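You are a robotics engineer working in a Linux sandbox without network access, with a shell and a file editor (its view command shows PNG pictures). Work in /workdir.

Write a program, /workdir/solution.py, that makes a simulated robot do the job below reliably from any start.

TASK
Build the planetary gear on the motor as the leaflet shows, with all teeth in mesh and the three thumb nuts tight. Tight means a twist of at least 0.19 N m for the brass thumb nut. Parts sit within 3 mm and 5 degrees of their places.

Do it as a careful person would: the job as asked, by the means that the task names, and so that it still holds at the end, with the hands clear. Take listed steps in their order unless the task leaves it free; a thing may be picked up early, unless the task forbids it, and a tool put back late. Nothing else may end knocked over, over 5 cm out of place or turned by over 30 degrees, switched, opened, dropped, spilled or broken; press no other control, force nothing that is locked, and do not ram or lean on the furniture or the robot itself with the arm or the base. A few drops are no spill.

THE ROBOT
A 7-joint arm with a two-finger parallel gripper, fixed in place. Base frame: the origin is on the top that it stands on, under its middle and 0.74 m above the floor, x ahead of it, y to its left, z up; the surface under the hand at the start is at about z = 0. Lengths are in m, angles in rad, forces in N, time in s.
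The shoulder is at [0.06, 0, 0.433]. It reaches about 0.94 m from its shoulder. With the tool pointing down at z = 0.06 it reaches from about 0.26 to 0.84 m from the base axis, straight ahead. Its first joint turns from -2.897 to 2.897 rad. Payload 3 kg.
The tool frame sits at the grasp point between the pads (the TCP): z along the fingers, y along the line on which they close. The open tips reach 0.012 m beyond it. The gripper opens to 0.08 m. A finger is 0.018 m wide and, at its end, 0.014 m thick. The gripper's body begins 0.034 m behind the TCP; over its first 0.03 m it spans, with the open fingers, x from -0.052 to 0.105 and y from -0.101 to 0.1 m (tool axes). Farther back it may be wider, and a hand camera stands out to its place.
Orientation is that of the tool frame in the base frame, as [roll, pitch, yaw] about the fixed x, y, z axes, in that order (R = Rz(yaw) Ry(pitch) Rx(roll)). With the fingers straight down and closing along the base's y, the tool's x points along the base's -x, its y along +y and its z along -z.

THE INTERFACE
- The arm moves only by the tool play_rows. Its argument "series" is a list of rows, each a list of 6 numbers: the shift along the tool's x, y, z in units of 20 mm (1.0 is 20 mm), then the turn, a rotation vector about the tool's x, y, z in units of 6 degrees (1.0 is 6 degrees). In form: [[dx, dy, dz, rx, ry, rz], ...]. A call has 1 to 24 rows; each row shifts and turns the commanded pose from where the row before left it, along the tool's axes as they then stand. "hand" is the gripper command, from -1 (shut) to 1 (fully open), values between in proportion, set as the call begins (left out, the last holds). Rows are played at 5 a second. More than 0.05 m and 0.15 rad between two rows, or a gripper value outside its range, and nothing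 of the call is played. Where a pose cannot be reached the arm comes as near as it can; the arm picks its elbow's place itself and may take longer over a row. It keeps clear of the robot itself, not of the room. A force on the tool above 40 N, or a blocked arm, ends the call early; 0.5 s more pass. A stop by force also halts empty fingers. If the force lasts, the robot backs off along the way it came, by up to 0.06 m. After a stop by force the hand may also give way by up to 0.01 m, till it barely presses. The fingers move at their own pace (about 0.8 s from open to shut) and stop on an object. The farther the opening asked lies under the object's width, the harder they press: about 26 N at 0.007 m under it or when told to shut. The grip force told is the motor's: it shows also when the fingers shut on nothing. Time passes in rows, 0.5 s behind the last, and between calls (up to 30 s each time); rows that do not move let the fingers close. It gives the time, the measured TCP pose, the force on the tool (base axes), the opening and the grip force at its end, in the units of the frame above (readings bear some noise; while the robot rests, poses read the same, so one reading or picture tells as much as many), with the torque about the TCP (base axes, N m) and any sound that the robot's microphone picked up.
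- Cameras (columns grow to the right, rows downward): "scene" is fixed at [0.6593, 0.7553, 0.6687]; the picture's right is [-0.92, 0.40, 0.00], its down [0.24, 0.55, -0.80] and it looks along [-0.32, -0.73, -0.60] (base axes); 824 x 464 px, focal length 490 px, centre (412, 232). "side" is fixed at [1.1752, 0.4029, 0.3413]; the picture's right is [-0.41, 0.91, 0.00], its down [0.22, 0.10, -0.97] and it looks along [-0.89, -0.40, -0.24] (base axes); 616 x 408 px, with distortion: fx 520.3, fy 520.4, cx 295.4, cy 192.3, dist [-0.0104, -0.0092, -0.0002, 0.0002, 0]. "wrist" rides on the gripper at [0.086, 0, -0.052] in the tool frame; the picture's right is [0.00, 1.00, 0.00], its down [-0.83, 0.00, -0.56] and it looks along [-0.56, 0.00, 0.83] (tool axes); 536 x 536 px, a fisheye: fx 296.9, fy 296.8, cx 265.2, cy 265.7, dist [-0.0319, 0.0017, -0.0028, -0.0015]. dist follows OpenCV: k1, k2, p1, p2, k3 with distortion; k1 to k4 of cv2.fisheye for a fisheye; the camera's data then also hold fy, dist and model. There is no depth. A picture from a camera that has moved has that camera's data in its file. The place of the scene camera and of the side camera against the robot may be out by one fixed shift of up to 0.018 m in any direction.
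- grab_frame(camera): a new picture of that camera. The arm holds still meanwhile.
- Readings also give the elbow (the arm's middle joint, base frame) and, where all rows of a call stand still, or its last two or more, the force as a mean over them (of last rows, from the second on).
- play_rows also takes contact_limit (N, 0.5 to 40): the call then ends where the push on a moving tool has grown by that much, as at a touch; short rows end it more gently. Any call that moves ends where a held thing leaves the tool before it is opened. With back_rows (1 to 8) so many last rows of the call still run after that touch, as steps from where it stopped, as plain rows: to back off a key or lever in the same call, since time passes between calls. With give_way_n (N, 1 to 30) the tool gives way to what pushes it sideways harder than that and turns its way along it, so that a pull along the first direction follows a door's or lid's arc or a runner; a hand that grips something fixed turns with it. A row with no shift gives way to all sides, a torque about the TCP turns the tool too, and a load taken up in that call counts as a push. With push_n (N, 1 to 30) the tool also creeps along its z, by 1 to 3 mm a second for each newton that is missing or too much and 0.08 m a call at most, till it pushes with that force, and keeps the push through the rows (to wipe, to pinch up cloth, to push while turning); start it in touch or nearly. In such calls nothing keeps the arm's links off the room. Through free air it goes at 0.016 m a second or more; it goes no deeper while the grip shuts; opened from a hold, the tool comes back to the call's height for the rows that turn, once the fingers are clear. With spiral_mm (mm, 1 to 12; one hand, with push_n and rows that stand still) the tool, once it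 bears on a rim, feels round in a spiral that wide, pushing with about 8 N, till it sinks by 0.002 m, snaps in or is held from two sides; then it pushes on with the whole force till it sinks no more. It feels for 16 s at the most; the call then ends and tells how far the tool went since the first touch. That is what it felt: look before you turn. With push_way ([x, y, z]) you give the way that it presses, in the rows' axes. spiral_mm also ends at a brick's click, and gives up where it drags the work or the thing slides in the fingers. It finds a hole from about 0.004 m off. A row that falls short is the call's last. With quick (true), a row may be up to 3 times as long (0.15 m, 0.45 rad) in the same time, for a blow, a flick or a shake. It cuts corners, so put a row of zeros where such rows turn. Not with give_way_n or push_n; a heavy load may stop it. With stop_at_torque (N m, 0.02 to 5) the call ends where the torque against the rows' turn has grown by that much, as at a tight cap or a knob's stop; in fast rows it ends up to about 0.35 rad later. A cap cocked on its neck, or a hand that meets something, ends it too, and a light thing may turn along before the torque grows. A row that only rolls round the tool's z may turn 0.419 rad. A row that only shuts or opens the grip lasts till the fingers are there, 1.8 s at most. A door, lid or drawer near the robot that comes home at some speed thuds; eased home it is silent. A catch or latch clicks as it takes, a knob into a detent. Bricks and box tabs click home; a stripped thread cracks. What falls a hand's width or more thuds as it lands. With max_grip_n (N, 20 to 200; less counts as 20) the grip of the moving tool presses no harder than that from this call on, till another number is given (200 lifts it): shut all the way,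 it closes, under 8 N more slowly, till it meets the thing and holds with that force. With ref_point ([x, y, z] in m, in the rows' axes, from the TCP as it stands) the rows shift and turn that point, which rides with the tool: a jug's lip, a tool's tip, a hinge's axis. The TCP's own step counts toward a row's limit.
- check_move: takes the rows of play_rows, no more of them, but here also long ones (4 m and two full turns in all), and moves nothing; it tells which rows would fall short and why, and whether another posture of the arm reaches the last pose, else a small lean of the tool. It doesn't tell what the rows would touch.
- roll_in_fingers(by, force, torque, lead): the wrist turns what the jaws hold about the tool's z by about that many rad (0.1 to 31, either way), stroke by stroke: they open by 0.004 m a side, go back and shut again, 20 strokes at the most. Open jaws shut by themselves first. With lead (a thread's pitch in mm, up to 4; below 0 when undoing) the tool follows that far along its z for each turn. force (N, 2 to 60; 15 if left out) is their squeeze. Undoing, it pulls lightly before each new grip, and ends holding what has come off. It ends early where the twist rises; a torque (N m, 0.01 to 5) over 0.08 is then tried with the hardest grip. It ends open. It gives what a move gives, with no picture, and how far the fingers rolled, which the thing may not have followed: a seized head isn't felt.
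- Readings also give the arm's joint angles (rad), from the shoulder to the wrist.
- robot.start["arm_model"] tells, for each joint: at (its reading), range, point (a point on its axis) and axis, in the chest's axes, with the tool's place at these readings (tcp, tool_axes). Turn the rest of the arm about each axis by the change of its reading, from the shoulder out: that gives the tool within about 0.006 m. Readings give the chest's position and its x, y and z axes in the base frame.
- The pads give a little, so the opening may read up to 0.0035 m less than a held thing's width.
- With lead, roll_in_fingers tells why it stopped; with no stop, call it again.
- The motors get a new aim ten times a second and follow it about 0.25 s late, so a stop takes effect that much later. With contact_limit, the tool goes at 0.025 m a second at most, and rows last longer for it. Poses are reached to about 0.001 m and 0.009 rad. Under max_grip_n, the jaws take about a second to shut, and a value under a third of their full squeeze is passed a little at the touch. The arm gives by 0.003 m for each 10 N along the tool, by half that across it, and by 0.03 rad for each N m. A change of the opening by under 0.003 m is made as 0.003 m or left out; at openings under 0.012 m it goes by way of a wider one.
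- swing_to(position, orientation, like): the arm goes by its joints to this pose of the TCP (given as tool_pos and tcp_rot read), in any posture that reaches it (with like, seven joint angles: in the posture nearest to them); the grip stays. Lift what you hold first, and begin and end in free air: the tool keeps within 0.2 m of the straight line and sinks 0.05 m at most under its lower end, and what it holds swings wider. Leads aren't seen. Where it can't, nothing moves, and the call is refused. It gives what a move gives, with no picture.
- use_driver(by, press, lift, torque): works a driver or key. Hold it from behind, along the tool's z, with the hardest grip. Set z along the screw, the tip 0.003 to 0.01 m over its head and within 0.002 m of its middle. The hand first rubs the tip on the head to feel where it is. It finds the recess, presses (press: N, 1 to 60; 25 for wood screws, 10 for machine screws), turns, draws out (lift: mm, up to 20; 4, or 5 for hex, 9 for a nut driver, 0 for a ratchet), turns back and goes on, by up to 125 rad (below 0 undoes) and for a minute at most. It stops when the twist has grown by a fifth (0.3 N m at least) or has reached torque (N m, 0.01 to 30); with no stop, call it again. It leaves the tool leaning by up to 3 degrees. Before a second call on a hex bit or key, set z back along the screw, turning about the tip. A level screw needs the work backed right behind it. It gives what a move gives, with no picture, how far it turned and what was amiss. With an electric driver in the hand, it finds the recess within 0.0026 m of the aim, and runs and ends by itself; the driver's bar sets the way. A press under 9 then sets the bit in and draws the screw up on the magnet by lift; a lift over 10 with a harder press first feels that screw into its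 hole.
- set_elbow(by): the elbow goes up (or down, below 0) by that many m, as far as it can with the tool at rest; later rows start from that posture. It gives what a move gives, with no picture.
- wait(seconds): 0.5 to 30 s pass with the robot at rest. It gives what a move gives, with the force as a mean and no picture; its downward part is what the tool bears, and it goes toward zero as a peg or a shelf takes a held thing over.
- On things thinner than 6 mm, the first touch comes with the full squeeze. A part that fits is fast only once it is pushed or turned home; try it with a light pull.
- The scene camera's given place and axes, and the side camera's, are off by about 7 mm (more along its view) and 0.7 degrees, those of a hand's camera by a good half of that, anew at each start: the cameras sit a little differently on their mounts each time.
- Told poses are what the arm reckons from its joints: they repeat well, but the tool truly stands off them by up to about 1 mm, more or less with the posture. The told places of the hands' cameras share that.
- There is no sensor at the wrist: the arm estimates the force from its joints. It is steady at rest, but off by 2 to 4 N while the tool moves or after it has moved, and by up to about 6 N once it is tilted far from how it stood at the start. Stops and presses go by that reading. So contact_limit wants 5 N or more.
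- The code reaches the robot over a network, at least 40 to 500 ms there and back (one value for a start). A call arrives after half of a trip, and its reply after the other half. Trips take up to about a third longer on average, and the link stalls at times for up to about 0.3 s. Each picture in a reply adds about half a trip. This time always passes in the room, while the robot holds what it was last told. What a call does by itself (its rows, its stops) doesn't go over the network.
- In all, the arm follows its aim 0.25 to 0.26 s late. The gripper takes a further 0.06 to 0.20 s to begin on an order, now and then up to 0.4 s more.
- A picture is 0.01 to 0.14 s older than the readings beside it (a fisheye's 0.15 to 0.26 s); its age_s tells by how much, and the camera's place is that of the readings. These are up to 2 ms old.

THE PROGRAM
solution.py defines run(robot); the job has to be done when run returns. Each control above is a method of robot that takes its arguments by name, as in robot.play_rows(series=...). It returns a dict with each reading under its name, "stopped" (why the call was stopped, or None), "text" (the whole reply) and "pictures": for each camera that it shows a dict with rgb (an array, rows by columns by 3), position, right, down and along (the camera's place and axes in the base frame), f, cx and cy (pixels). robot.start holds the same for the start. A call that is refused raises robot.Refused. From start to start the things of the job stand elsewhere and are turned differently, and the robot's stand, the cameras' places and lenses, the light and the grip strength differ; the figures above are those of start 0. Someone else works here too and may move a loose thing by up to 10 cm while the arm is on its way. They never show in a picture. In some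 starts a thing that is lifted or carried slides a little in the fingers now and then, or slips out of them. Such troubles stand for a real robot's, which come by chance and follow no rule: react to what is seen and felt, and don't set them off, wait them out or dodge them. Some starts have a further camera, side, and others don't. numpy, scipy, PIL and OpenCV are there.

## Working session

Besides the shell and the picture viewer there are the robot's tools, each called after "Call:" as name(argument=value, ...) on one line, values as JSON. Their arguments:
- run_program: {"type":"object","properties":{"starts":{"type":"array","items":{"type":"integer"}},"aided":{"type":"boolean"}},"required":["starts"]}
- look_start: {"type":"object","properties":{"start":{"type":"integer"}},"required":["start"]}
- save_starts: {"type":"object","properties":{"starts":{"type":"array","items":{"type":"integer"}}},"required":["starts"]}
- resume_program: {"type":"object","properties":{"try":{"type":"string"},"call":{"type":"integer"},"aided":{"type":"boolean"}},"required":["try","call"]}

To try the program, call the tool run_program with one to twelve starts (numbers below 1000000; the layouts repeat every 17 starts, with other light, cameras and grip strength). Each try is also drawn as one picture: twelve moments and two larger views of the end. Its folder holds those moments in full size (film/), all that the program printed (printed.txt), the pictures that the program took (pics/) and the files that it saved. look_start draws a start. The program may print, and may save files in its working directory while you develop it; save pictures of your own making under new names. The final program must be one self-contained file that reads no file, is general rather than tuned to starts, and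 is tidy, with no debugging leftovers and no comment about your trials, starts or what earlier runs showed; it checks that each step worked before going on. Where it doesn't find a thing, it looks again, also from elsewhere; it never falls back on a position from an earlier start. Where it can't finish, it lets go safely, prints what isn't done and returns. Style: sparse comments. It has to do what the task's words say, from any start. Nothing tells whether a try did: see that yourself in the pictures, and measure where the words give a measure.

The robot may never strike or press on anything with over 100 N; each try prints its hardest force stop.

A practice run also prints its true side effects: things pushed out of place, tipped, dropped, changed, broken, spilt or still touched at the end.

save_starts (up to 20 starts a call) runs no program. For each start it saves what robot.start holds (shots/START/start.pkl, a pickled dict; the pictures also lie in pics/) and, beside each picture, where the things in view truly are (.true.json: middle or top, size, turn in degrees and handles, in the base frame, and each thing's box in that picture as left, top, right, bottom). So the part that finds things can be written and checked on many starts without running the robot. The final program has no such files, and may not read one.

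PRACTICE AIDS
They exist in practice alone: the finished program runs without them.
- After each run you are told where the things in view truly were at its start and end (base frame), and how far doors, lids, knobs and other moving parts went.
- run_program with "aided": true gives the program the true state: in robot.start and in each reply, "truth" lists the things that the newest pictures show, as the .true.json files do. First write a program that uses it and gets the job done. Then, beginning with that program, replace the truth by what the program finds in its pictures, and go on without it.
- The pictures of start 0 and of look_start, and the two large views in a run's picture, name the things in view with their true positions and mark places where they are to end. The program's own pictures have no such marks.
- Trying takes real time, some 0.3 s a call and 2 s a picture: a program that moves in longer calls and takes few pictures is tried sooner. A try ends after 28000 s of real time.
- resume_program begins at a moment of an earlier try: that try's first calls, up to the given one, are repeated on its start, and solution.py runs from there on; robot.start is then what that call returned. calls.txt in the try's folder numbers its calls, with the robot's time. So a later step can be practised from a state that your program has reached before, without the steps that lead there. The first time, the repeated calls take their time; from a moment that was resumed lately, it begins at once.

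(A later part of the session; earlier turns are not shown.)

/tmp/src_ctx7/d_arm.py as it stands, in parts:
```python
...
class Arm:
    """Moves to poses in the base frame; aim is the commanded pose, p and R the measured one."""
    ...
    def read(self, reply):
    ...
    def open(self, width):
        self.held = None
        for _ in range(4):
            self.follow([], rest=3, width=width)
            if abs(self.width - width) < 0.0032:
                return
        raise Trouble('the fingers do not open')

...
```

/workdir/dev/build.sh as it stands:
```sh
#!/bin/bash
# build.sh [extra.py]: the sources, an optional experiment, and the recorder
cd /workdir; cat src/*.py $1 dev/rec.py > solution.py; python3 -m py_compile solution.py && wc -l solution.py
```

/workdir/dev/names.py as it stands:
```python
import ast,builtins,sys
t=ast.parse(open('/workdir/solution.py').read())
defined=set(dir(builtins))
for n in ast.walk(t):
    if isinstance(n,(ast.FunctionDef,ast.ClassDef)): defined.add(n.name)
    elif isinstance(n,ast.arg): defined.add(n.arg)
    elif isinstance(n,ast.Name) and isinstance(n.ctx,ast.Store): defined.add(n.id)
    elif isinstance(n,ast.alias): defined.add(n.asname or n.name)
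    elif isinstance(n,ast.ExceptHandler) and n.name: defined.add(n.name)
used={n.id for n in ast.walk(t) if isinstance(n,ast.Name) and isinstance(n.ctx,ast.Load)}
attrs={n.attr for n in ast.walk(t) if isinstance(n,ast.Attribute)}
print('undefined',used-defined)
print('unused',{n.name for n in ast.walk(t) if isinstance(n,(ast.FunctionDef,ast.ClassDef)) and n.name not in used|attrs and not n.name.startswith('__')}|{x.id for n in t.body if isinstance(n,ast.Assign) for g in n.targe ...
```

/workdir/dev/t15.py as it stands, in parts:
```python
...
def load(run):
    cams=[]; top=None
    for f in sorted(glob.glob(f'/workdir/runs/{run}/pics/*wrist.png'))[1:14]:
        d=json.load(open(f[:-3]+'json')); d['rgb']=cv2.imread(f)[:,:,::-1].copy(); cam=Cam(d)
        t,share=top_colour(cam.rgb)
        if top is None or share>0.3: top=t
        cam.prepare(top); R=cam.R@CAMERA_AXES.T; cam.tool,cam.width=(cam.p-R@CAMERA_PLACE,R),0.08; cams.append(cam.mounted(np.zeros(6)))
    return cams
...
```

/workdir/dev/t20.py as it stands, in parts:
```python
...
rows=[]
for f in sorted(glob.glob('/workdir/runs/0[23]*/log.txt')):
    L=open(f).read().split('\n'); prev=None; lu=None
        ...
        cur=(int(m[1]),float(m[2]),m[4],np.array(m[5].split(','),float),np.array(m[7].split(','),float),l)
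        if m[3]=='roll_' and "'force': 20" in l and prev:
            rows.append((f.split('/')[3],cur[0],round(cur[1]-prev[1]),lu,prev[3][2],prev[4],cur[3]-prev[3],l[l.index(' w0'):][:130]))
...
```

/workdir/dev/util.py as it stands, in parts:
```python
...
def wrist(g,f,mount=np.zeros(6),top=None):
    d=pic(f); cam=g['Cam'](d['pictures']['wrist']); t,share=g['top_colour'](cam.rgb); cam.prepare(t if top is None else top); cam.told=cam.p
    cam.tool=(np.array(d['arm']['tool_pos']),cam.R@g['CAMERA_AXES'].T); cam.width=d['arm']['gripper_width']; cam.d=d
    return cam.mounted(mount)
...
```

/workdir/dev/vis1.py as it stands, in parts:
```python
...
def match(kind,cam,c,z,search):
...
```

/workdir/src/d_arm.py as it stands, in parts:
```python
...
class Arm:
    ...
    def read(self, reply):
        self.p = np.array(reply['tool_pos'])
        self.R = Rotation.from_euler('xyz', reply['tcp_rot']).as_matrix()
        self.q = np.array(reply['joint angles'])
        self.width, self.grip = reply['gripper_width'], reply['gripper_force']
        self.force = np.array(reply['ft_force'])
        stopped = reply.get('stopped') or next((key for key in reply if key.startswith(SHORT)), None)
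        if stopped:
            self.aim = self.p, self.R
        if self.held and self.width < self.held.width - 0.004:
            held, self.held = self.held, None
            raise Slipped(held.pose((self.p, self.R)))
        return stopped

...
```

```bash
cd /workdir/dev; cat > e11.py <<'E'


def run(robot):
    arm = Arm(robot)
    def state(tag):
        d = robot.grab_frame(camera='wrist')
        print(tag, (arm.p * 1000).round(1), arm.q, arm.force, arm.width, [(t['centre'], t.get('yaw')) for t in d.get('truth') or [] if 'nut' in t['name'] and t['centre'][2] > 0.05])
    print(arm.q)
    d = robot.roll_in_fingers(by=17, force=20, torque=0.3, lead=1.0); arm.read(d); print(d['stopped'], d['text'][-60:].replace('\n', ' | '))
    state(0)
E
./build.sh dev/e11.py
```

```text
1767 solution.py
```

Call:
resume_program(try="038_start238", call=389, aided=true)

```text
start 238: the program ran to its end; ended at 717 s after 2 calls; force stops 0; side effects: none; picture: runs/040_start238/film.png
truly, at the start (base frame, m): sun gear middle [0.316, -0.211, 0.009], turned 52.0 degrees; ring gear middle [0.435, 0.219, 0.009], turned 69.0 degrees; retainer middle [0.554, 0.32, 0.005], turned 36.0 degrees; brass bush middle [0.462, -0.101, 0.01], turned 77.0 degrees; planet gear middle [0.504, 0.095, 0.009], turned -175.0 degrees; brass bush middle [0.346, -0.138, 0.01], turned 117.0 degrees; planet gear middle [0.023, -0.267, 0.009], turned 117.0 degrees; brass bush middle [0.235, -0.106, 0.01], turned -149.0 degrees; planet gear middle [0.17, 0.067, 0.009], turned -121.0 degrees; brass thumb nut middle [0.403, -0.137, 0.007], turned -133.0 degrees; brass thumb nut middle [0.197, -0.169, 0.007], turned -7.0 degrees; brass thumb nut middle [0.234, -0.307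, 0.007], turned -136.0 degrees
truly, at the end (base frame, m): sun gear middle [0.407, 0.017, 0.081], turned -138.0 degrees; ring gear middle [0.407, 0.018, 0.081], turned -34.0 degrees; retainer middle [0.409, 0.026, 0.096], turned -16.0 degrees; planet gear middle [0.428, -0.003, 0.081], turned -56.0 degrees; planet gear middle [0.378, 0.01, 0.081], turned -119.0 degrees; planet gear middle [0.414, 0.046, 0.081], turned -58.0 degrees; brass thumb nut middle [0.428, -0.004, 0.111], turned -27.0 degrees; brass thumb nut middle [0.197, -0.169, 0.007], turned -7.0 degrees; brass thumb nut middle [0.234, -0.307, 0.007], turned -136.0 degrees; leaflet middle [0.637, -0.213, 0.133], turned -131.0 degrees
[ 0.002  0.312 -0.005  2.77   0.026  0.063 -0.805]
None  1.0, 0.0], [0.0, 0.0, 1.0]] | fingers rolled: 17.0 | strokes: 7
0 [427.5  -2.9 119.5] [ 0.176  0.332 -0.089  2.758  0.372  0.056  0.255] [-0.9  1.2  0.4] 0.0385 [([0.428, -0.004, 0.111], -27.0)]
```

```bash
cd /workdir/dev; cat > t21.py <<'E'
from util import *
import re
for f in sorted(glob.glob('/workdir/runs/0[23]*/log.txt')):
    d=f[:-8]; L=open(f).read().split('\n'); last=None; pend=None
    for l in L:
        if ' PIC ' in l:
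            k=int(l.split()[0])
            if pend and 'screw>look' in l:
                q0=np.array(pickle.load(open(f'{d}/p{pend[0]:04d}.pkl','rb'))['arm']['joint angles']); a=pickle.load(open(f'{d}/p{k:04d}.pkl','rb'))['arm']; q1=np.array(a['joint angles'])
                if abs(q1[5])<0.2: print(d[14:],k,round(flat_:=np.hypot(a['tool_pos'][0]-0.06,a['tool_pos'][1]),3),q0[[2,4,5,6]],q1[[2,4,5,6]],pend[1])
                pend=None
            last=k
        if ' roll_' in l and "'force': 20" in l: pend=(last,l[l.index(' w0'):][:40])
E
python3 t21.py | sed 's/  */ /g'; ls ../runs/038_start238/
```

```text
021_start0 463 0.368 [-0.007 0.038 0.08 -1.072] [ 0.005 -0.007 0.108 -0.78 ] w0.0382 g0.0 {'fingers rolled': 17.0, 
021_start37 580 0.41 [ 0.045 -0.058 0.422 -0.742] [ 0.017 -0.017 0.175 -0.771] w0.0381 g0.0 {'fingers rolled': 17.0, 
021_start38 637 0.42 [ 0.002 -0.035 0.024 -0.929] [ 0.019 -0.028 0.194 -0.763] w0.0378 g0.0 {'fingers rolled': 17.0, 
021_start38 708 0.409 [ 0.028 -0.037 0.305 -0.916] [-0.002 0.007 0.175 -0.791] w0.0378 g0.0 {'fingers rolled': 17.0, 
021_start40 375 0.408 [ 0.024 -0.035 0.361 -0.749] [ 0.03 -0.03 0.175 -0.763] w0.0384 g0.2 {'fingers rolled': 17.0, 
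021_start40 458 0.384 [ 0.023 -0.04 0.36 -0.663] [ 0.009 -0.04 0.138 -0.749] w0.0378 g0.0 {'fingers rolled': 17.0, 
024_start103 443 0.408 [ 0.035 -0.049 0.358 -0.77 ] [ 0.014 -0.031 0.171 -0.759] w0.0384 g0.1 {'fingers rolled': 17.0, 
024_start103 539 0.385 [ 0.016 -0.035 0.265 -0.942] [ 0.016 -0.024 0.138 -0.766] w0.0378 g0.1 {'fingers rolled': 17.0, 
024_start105 607 0.41 [ 0.028 -0.035 0.421 -0.761] [ 0.019 -0.035 0.18 -0.757] w0.0377 g0.1 {'fingers rolled': 17.0, 
024_start106 445 0.42 [-0.007 -0.084 0.033 -0.881] [ 0.017 -0.024 0.192 -0.77 ] w0.0381 g0.1 {'fingers rolled': 17.0, 
024_start106 533 0.41 [ 0.017 -0.019 0.304 -0.925] [-0.002 0.005 0.178 -0.792] w0.0378 g0.1 {'fingers rolled': 17.0, 
024_start107 497 0.411 [ 0.045 -0.052 0.429 -0.728] [ 0.01 -0.035 0.176 -0.756] w0.0387 g0.1 {'fingers rolled': 17.0, 
024_start108 378 0.407 [ 0.035 -0.04 0.349 -0.744] [ 0.005 -0.017 0.176 -0.77 ] w0.0379 g0.2 {'fingers rolled': 17.0, 
024_start108 517 0.385 [ 0.03 -0.031 0.363 -0.674] [ 0.023 -0.03 0.134 -0.764] w0.0378 g0.2 {'fingers rolled': 17.0, 
024_start111 373 0.34 [ 0.007 -0.014 0.246 -0.831] [ 0. -0.002 0.063 -0.785] w0.0377 g0.2 {'fingers rolled': 17.0, 
024_start111 468 0.317 [ 0. -0.014 0.155 -0.464] [-0.017 0.222 0.024 -0.949] w0.0384 g0.1 {'fingers rolled': 17.0, 
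024_start111 550 0.368 [ 0.024 -0.042 0.227 -0.597] [-0.024 0.01 0.106 -0.794] w0.0381 g0.0 {'fingers rolled': 17.0, 
024_start112 431 0.407 [ 0.003 -0.01 0.393 -0.902] [ 0.026 -0.035 0.173 -0.761] w0.0377 g0.1 {'fingers rolled': 17.0, 
024_start113 472 0.409 [ 0.162 -0.213 0.41 -0.585] [ 0. -0.01 0.173 -0.773] w0.0383 g0.0 {'fingers rolled': 17.0, 
027_start204 390 0.368 [ 0.017 -0.019 0.082 -1.035] [-0.002 -0.009 0.115 -0.777] w0.0377 g0.1 {'fingers rolled': 17.0, 
027_start204 513 0.357 [ 0.019 0.014 0.005 -1.199] [-0.002 -0.014 0.093 -0.773] w0.038 g0.0 {'fingers rolled': 17.0, '
027_start204 608 0.318 [ 0.009 -0.002 0.089 -1.089] [ 0. 0.012 0.026 -0.794] w0.0377 g0.0 {'fingers rolled': 17.0, 
027_start210 385 0.407 [ 0.035 -0.049 0.358 -0.742] [ 0.026 -0.037 0.175 -0.756] w0.0381 g0.0 {'fingers rolled': 17.0, 
027_start210 478 0.385 [ 0.005 -0.007 0.36 -0.688] [ 0.033 -0.056 0.141 -0.744] w0.0378 g0.1 {'fingers rolled': 17.0, 
027_start218 348 0.417 [-0.147 0.297 0.143 -0.815] [-0.007 -0.009 0.19 -0.777] w0.0384 g0.1 {'fingers rolled': 17.0, 
027_start218 461 0.41 [ 0.014 -0.023 0.4 -0.698] [-0.012 -0.002 0.187 -0.778] w0.0378 g0.1 {'fingers rolled': 17.0, 
027_start219 374 0.411 [-0.099 0.148 0.293 -1.168] [ 0.012 -0.037 0.183 -0.752] w0.0377 g0.0 {'fingers rolled': 17.0, 
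027_start219 504 0.394 [ 0.005 -0.014 0.346 -0.597] [ 0.009 -0.024 0.15 -0.764] w0.0377 g0.0 {'fingers rolled': 17.0, 
027_start220 515 0.407 [ 0.01 -0.003 0.351 -0.97 ] [ 0.033 -0.038 0.176 -0.761] w0.0378 g0.1 {'fingers rolled': 17.0, 
027_start235 409 0.417 [-0.143 0.284 0.147 -0.81 ] [-0.003 0.002 0.188 -0.785] w0.0384 g0.0 {'fingers rolled': 17.0, 
027_start235 504 0.411 [ 0.002 0. 0.396 -0.721] [-0.007 0.012 0.175 -0.794] w0.0378 g0.0 {'fingers rolled': 17.0, 
027_start236 389 0.411 [-0.133 0.195 0.304 -1.201] [ 0.04 -0.047 0.182 -0.754] w0.0378 g0.1 {'fingers rolled': 17.0, 
027_start236 477 0.393 [ 0.017 -0.03 0.344 -0.583] [ 0.017 -0.024 0.152 -0.766] w0.0378 g0.1 {'fingers rolled': 17.0, 
027_start237 512 0.408 [ 0.003 -0.003 0.356 -0.969] [ 0.019 -0.045 0.18 -0.749] w0.0378 g0.1 {'fingers rolled': 17.0, 
028_start252 368 0.416 [-0.002 0.009 0.401 -0.845] [ 0.01 0.002 0.187 -0.791] w0.038 g0.0 {'fingers rolled': 17.0, '
030_start1003 407 0.367 [ 0.012 -0.016 0.091 -1.035] [-0.007 0.021 0.11 -0.801] w0.0384 g0.0 {'fingers rolled': 17.0, 
030_start1003 568 0.356 [ 0.014 -0.082 0.099 -1.11 ] [-0.023 0.051 0.094 -0.82 ] w0.0377 g0.0 {'fingers rolled': 17.0, 
030_start1003 708 0.317 [-0.007 -0.033 0.086 -1.059] [-0.017 0.192 0.023 -0.92 ] w0.0377 g0.0 {'fingers rolled': 17.0, 
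038_start1026 423 0.407 [ 0.042 -0.056 0.36 -0.74 ] [ 0.019 -0.028 0.173 -0.764] w0.038 g0.1 {'fingers rolled': 17.0, '
038_start1026 516 0.384 [ 0.01 -0.003 0.356 -0.702] [ 0.016 -0.016 0.134 -0.777] w0.038 g0.0 {'fingers rolled': 17.0, '
038_start238 394 0.368 [-0.014 0.026 0.094 -1.059] [ 0.01 -0.028 0.112 -0.764] w0.0 g23.0 the grip shut on nothing {'f
038_start238 461 0.368 [-0.005 -0.035 -0.003 -1.018] [-0.01 0.003 0.108 -0.784] w0.0378 g0.0 {'fingers rolled': 17.0, 
038_start238 549 0.357 [ 0.005 -0.007 0.089 -1.182] [ 0.002 -0.01 0.087 -0.778] w0.0378 g0.1 {'fingers rolled': 17.0, 
038_start241 581 0.412 [ 0.031 -0.035 0.422 -0.764] [ 0.017 -0.026 0.18 -0.766] w0.0384 g0.1 {'fingers rolled': 17.0, 
038_start27 516 0.408 [ 0.005 -0.009 0.391 -0.901] [ 0.01 -0.04 0.175 -0.749] w0.0378 g0.1 {'fingers rolled': 17.0, 
038_start3003 389 0.421 [-0.127 0.169 0.293 -0.75 ] [ 0.03 -0.038 0.197 -0.763] w0.0378 g0.1 {'fingers rolled': 17.0, 
038_start3003 478 0.409 [ 0.161 -0.192 0.414 -0.607] [ 0.007 -0.005 0.178 -0.782] w0.0383 g0.0 {'fingers rolled': 17.0, 
038_start3007 392 0.411 [-0.138 0.195 0.295 -1.201] [ 0.033 -0.061 0.182 -0.742] w0.0378 g0.1 {'fingers rolled': 17.0, 
038_start3007 517 0.394 [ 0.005 -0.024 0.356 -0.583] [ 0.009 -0.031 0.157 -0.756] w0.0378 g0.1 {'fingers rolled': 17.0, 
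038_start3018 380 0.341 [ 0.023 -0.035 0.248 -0.81 ] [-0.005 0.017 0.066 -0.792] w0.0378 g0.1 {'fingers rolled': 17.0, 
038_start3018 471 0.317 [-0.192 0.304 0.178 -0.702] [-0.019 -0.016 0.023 -0.77 ] w0.0384 g0.1 {'fingers rolled': 17.0, 
038_start3018 562 0.369 [ 0.016 -0.016 0.239 -0.614] [-0.017 0.031 0.113 -0.808] w0.0382 g0.1 {'fingers rolled': 17.0, 
calls.txt
film
film.png
log.txt
p0004.pkl
p0007.pkl
p0010.pkl
p0013.pkl
p0016.pkl
p0019.pkl
p0022.pkl
p0024.pkl
p0028.pkl
p0032.pkl
p0034.pkl
p0038.pkl
p0040.pkl
p0044.pkl
p0049.pkl
p0052.pkl
p0058.pkl
p0070.pkl
p0074.pkl
p0077.pkl
p0080.pkl
p0086.pkl
p0098.pkl
p0102.pkl
p0107.pkl
p0110.pkl
p0123.pkl
p0126.pkl
p0129.pkl
p0135.pkl
p0147.pkl
p0151.pkl
p0154.pkl
p0157.pkl
p0164.pkl
p0175.pkl
p0179.pkl
p0183.pkl
p0188.pkl
p0191.pkl
p0198.pkl
p0207.pkl
p0212.pkl
p0214.pkl
p0218.pkl
p0222.pkl
p0226.pkl
p0230.pkl
p0233.pkl
p0236.pkl
p0249.pkl
p0252.pkl
p0255.pkl
p0261.pkl
p0270.pkl
p0275.pkl
p0277.pkl
p0281.pkl
p0284.pkl
p0287.pkl
p0293.pkl
p0305.pkl
p0307.pkl
p0311.pkl
p0314.pkl
p0317.pkl
p0323.pkl
p0332.pkl
p0335.pkl
p0339.pkl
p0342.pkl
p0345.pkl
p0351.pkl
p0361.pkl
p0364.pkl
p0367.pkl
p0371.pkl
p0376.pkl
p0379.pkl
p0382.pkl
p0394.pkl
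p0396.pkl
p0400.pkl
p0404.pkl
p0408.pkl
p0412.pkl
p0417.pkl
p0420.pkl
p0433.pkl
p0436.pkl
p0439.pkl
p0445.pkl
p0461.pkl
p0469.pkl
p0519.pkl
p0523.pkl
p0526.pkl
p0529.pkl
p0535.pkl
p0549.pkl
p0557.pkl
p0607.pkl
p0611.pkl
p0614.pkl
p0617.pkl
p0620.pkl
p0623.pkl
p0626.pkl
p0629.pkl
p0632.pkl
p0635.pkl
p0638.pkl
p0641.pkl
p0644.pkl
p0647.pkl
p0651.pkl
p0654.pkl
p0657.pkl
p0660.pkl
p0663.pkl
p0666.pkl
p0669.pkl
p0672.pkl
p0675.pkl
p0678.pkl
p0681.pkl
p0684.pkl
p0687.pkl
p0690.pkl
p0693.pkl
p0697.pkl
p0700.pkl
p0703.pkl
p0706.pkl
p0709.pkl
p0712.pkl
p0715.pkl
p0718.pkl
p0721.pkl
p0724.pkl
p0727.pkl
p0730.pkl
p0733.pkl
p0736.pkl
p0739.pkl
p0743.pkl
p0746.pkl
p0749.pkl
p0752.pkl
p0755.pkl
p0758.pkl
p0761.pkl
p0764.pkl
p0767.pkl
p0770.pkl
p0773.pkl
p0776.pkl
p0779.pkl
p0782.pkl
p0785.pkl
p0789.pkl
p0792.pkl
p0795.pkl
p0798.pkl
p0801.pkl
p0804.pkl
p0807.pkl
p0810.pkl
p0813.pkl
p0816.pkl
p0819.pkl
p0822.pkl
p0825.pkl
p0828.pkl
p0831.pkl
p0835.pkl
p0838.pkl
p0841.pkl
p0844.pkl
p0847.pkl
p0850.pkl
p0853.pkl
p0856.pkl
p0859.pkl
p0862.pkl
p0865.pkl
p0868.pkl
p0871.pkl
p0874.pkl
p0877.pkl
p0881.pkl
p0884.pkl
p0887.pkl
p0890.pkl
p0893.pkl
p0896.pkl
p0899.pkl
p0902.pkl
p0905.pkl
p0908.pkl
p0911.pkl
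p0914.pkl
p0917.pkl
p0920.pkl
p0923.pkl
p0927.pkl
p0930.pkl
p0933.pkl
p0936.pkl
p0939.pkl
p0942.pkl
p0945.pkl
p0948.pkl
p0951.pkl
p0954.pkl
p0957.pkl
p0960.pkl
p0963.pkl
p0966.pkl
p0969.pkl
p0973.pkl
p0976.pkl
p0979.pkl
p0982.pkl
p0985.pkl
p0988.pkl
p0991.pkl
p0994.pkl
p0997.pkl
p1000.pkl
p1003.pkl
p1006.pkl
p1009.pkl
p1012.pkl
p1015.pkl
p1019.pkl
p1022.pkl
p1025.pkl
p1028.pkl
p1031.pkl
p1034.pkl
p1037.pkl
p1040.pkl
p1043.pkl
p1046.pkl
p1049.pkl
p1052.pkl
p1055.pkl
p1058.pkl
p1061.pkl
p1065.pkl
p1068.pkl
p1071.pkl
p1074.pkl
p1077.pkl
p1080.pkl
p1083.pkl
p1086.pkl
p1089.pkl
p1092.pkl
p1095.pkl
p1098.pkl
p1101.pkl
p1104.pkl
p1107.pkl
p1111.pkl
p1114.pkl
p1117.pkl
p1120.pkl
p1123.pkl
p1126.pkl
p1129.pkl
p1132.pkl
p1135.pkl
p1138.pkl
p1141.pkl
p1144.pkl
p1147.pkl
p1150.pkl
p1153.pkl
p1157.pkl
p1160.pkl
pics
printed.txt
solution.py
start.pkl
```

```bash
cd /workdir/dev; cat > t22.py <<'E'
import re,glob,numpy as np
np.set_printoptions(precision=2,suppress=True)
D={}; sp=[]
for f in sorted(glob.glob('/workdir/runs/0[23]*/log.txt')):
    L=open(f).read().split('\n'); prev=None; zs=[]; first=False
    for l in L:
        if first and l.startswith('   # nut'):
            v=re.findall(r'-?[\d.]+',l); first=False
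            if float(v[3])>0.5: zs.append(float(v[2]))
        m=re.match(r'(\d+) t([\d.]+) (\w+) (\S+) .* p\[([^\]]*)\] r\[([^\]]*)\] F\[([^\]]*)\]',l)
        if not m: continue
        cur=np.array(m[5].split(','),float)
        if m[3]=='roll_' and prev is not None:
            k='first' if "'force': 20" in l else 'tight' if "'by': 2.0" in l else 'later'; first=k=='first'
            d=np.hypot(*(cur-prev)[:2]); D.setdefault(k,[]).append(d)
            if d>2: print(f[14:28],m[1],k,cur-prev,l[l.index(' w0'):][:100])
        prev=cur
    if len(zs)==3: sp.append(np.ptp(zs))
for k,v in D.items(): print(k,len(v),np.percentile(v,[50,90,99,100]))
print(np.sort(sp))
E
python3 t22.py; grep -h -i 'force on the tool\|40 N' ../runs/038_start{27,274}/log.txt | grep -v 'as much as was asked' | cut -c1-300
```

```text
038_start238/l 390 first [-4.7  8.4  7.3]  w0.0 g23.0 the grip shut on nothing {'fingers rolled': 3.316, 'strokes': 2}
first 119 [0.5  1.01 1.67 9.63]
later 144 [0.5  0.88 1.53 1.63]
tight 124 [0.4  0.75 1.32 1.36]
[0.05 0.06 0.1  0.11 0.12 0.13 0.14 0.14 0.16 0.18 0.18 0.19 0.19 0.19
 0.2  0.2  0.21 0.23 0.24 0.24 0.24 0.27 0.3  0.3  0.31 0.31 0.32 0.32
 0.38 0.43 0.44 0.48 0.49 0.5  0.51 0.66 0.92]
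578 t1306.6 play_ mount>fit_in>tighten n1 {} p[374.7, 259.0, 115.9] r[-3.14, 0.007, -1.53] F[0.7, 1.9, 1.1] T[-0.01, 0.15, 0.22] w0.0238 g21.9 stopped in row 1: the force on the tool passed its limit at 40 N (the readings are from after the stop); the c 
582 t1350.2 play_ mount>fetch>set_down>open n3 {'hand': -0.09750000000000003} p[527.4, 214.2, 14.6] r[-3.138, 0.302, -2.711] F[-1.55, 0.42, 4.44] T[0.04, -0.08, 0.17] w0.036 g0.0 stopped in row 2: the force on the tool passed its limit at 40 N (the readings are from after the stop); the c 
```

```bash
cd /workdir; cat dev/final.sh; wc -l src/*.py; grep -n "def screw" -A75 src/i_job.py
```

```text
#!/bin/bash
cd /workdir; cat src/*.py | grep -v '^ *dbg(' > solution.py; python3 -m py_compile solution.py && wc -l solution.py; grep -c dbg solution.py; python3 dev/names.py
  108 src/a_geom.py
   23 src/b_colour.py
   70 src/b_edges.py
   87 src/c_motor.py
  183 src/d_arm.py
  159 src/e_room.py
  151 src/f_parts.py
  203 src/g_plan.py
  226 src/h_bench.py
  508 src/i_job.py
 1718 total
381:    def screw(self, p, yaw):
382-        """Runs the held nut down its pin. Returns whether it has come near its seat."""
383-        arm = self.arm
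384-        self.line_up(p, PIN_TOP + 0.002, yaw)
385-        self.sink(PIN_TOP - 0.002)
386-        left = PIN_TOP - SEAT['nut']
387-        for force in (20,) + (GRIP_FORCE,) * 5:
388-            self.roll(p, yaw, by=min(left / PITCH * TAU + 1, 17), force=force, torque=0.3, lead=PITCH * 1000)
389-            cam, top = arm.look(), SEAT['nut'] + HEIGHT['nut']
390-            x = max((np.r_[at(p, top + z), 0, 0, 0] for z in np.arange(0, 0.008, 0.0005)), key=lambda x: agreement('nut', cam, x))
391-            x, share = fit_part('nut', [cam], x, shift=0.0003, rise=0.002)
392-            dbg('nut', x[:3] * 1000, share)
393-            left = max(x[2] - top, 0.0)
394-            if share < 0.45 or arm.go(at(p, SEAT['nut'] + GRIP_HEIGHT['nut'] + left), step=0.005, contact_limit=8):
395-                return False
396-            if left < 0.0007:
397-                return True
398-        return False
399-
400-    def tighten(self, p, yaw):
401-        """Turns the nut on with the hardest grip. Returns whether it holds the twist that makes it tight."""
402-        arm, p, stalls = self.arm, at(p, SEAT['nut'] + GRIP_HEIGHT['nut']), 0
403-        for _ in range(30):
404-            arm.go(p, down(yaw + 0.8), step=0.01)
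405-            arm.shut()
406-            widths, strokes = [], np.interp(arm.grip, (21, 32), (11, 4))
407-            for a in (0.4, 0.0, -0.4, -0.8):
408-                arm.go(p, down(yaw + a), angle=0.41 if stalls % 3 == 2 else 0.07, rest=0)
409-                widths.append(arm.width)
410-            # Once the nut stands, the pads ride over its corners.
411-            stalls = stalls + 1 if np.ptp(widths) > 0.00015 else max(stalls - 1, 0)
412-            dbg('stroke', np.array(widths) * 1000, stalls)
413-            arm.open(GRIP_WIDTH['nut'] + PLAY)
414-            if stalls >= strokes:
415-                arm.go(p, down(yaw))
416-                if self.roll(p, yaw, by=2.0, force=GRIP_FORCE, torque=TIGHT + 0.01):
417-                    return True
418-        return False
419-
420-    def read_phases(self):
421-        """Notes how the teeth of the mounted gears stand."""
422-        cam = self.view((at(self.centre, 0.15), down(heading(self.centre - self.arm.chain.shoulder) + TAU * 5 / 8)))
423-        for kind, phases in self.phase.items():
424-            for n in range(len(phases) if cam else 0):
425-                x, share = locate(kind, cam, self.place(kind, n)[0], DECK + HEIGHT[kind], 0.002)
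426-                if share > 0.5:
427-                    phases[n] = wrap(x[3] - self.pins[n] - (kind == 'planet') * TAU / 24, TAU / 12)
428-        dbg('phases', self.phase)
429-
430-    def fit_in(self, kind, p, yaws):
431-        """Brings the held part to its seat and lets go, or sets it down again. Returns whether it is on the motor."""
432-        arm = self.arm
433-        yaw = self.way_in(arm.held, p, yaws)
434-        if yaw is not None and self.bring(p, yaw):
435-            if kind == 'nut':
436-                self.tight = self.screw(p, yaw) and self.tighten(p, yaw)
437-                return True
438-            if self.insert(p, yaw):
439-                arm.open(arm.width + 0.008)
440-                return True
441-            arm.go(at(arm.aim[0], arm.held.tool(p, ABOVE, yaw)[0][2]), step=0.005)
442-        self.set_down()
443-        return False
444-
445-    def mount(self, kind, n):
446-        """Mounts the n-th part of a kind."""
447-        arm, x = self.arm, None
448-
449-        def fits(grip):
450-            return self.way_in(Held(kind, np.r_[0, 0, HEIGHT[kind], 0, 0, 0], grip.pose((0, 0), 0)), p, yaws) is not None
451-
452-        self.tight, self.lost = False, self.lost if self.lost == kind else None
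453-        for _ in range(8):
454-            if kind in ('planet', 'ring') and x is None:
455-                self.read_phases()
456-            p, yaws = self.place(kind, n)
```

```bash
cd /workdir; dev/final.sh; cp solution.py dev/final_v3.py; grep -n "#" solution.py | head -60; grep -n "open(\|import\|truth" solution.py | head -30
```

```text
1694 solution.py
0
undefined set()
unused {'run'}
111:# Colours are judged against the green top, which every camera sees.
633:# Outlines of the parts in mm, anticlockwise. A tooth, an arm or the sun's flat lies along x.
955:        # Set off towards one pin, the fingers pass the bushes on the other two.
986:# Ways to look at a place: the camera's extra height, the slant of its sight and the tool's lean.
1514:            # A part may have slid in the fingers, and a wide one may have tilted in them.
1600:            # Once the nut stands, the pads ride over its corners.
2:import contextlib
3:import copy
4:import itertools
6:import cv2
7:import numpy as np
8:from scipy.optimize import minimize
9:from scipy.spatial.transform import Rotation
440:    def open(self, width):
1243:        arm.open(width + PLAY)
1269:            arm.open(GRIP_WIDTH[kind] + PLAY)
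1319:                arm.open(arm.width + PLAY)
1345:        arm.open(width + PLAY)
1359:                arm.open(width + PLAY)
1550:        arm.open(GRIP_WIDTH[kind] + 0.008)
1566:        arm.open(GRIP_WIDTH['nut'] + PLAY)
1602:            arm.open(GRIP_WIDTH['nut'] + PLAY)
1627:                arm.open(arm.width + 0.008)
1676:                arm.open(arm.width + PLAY)
```

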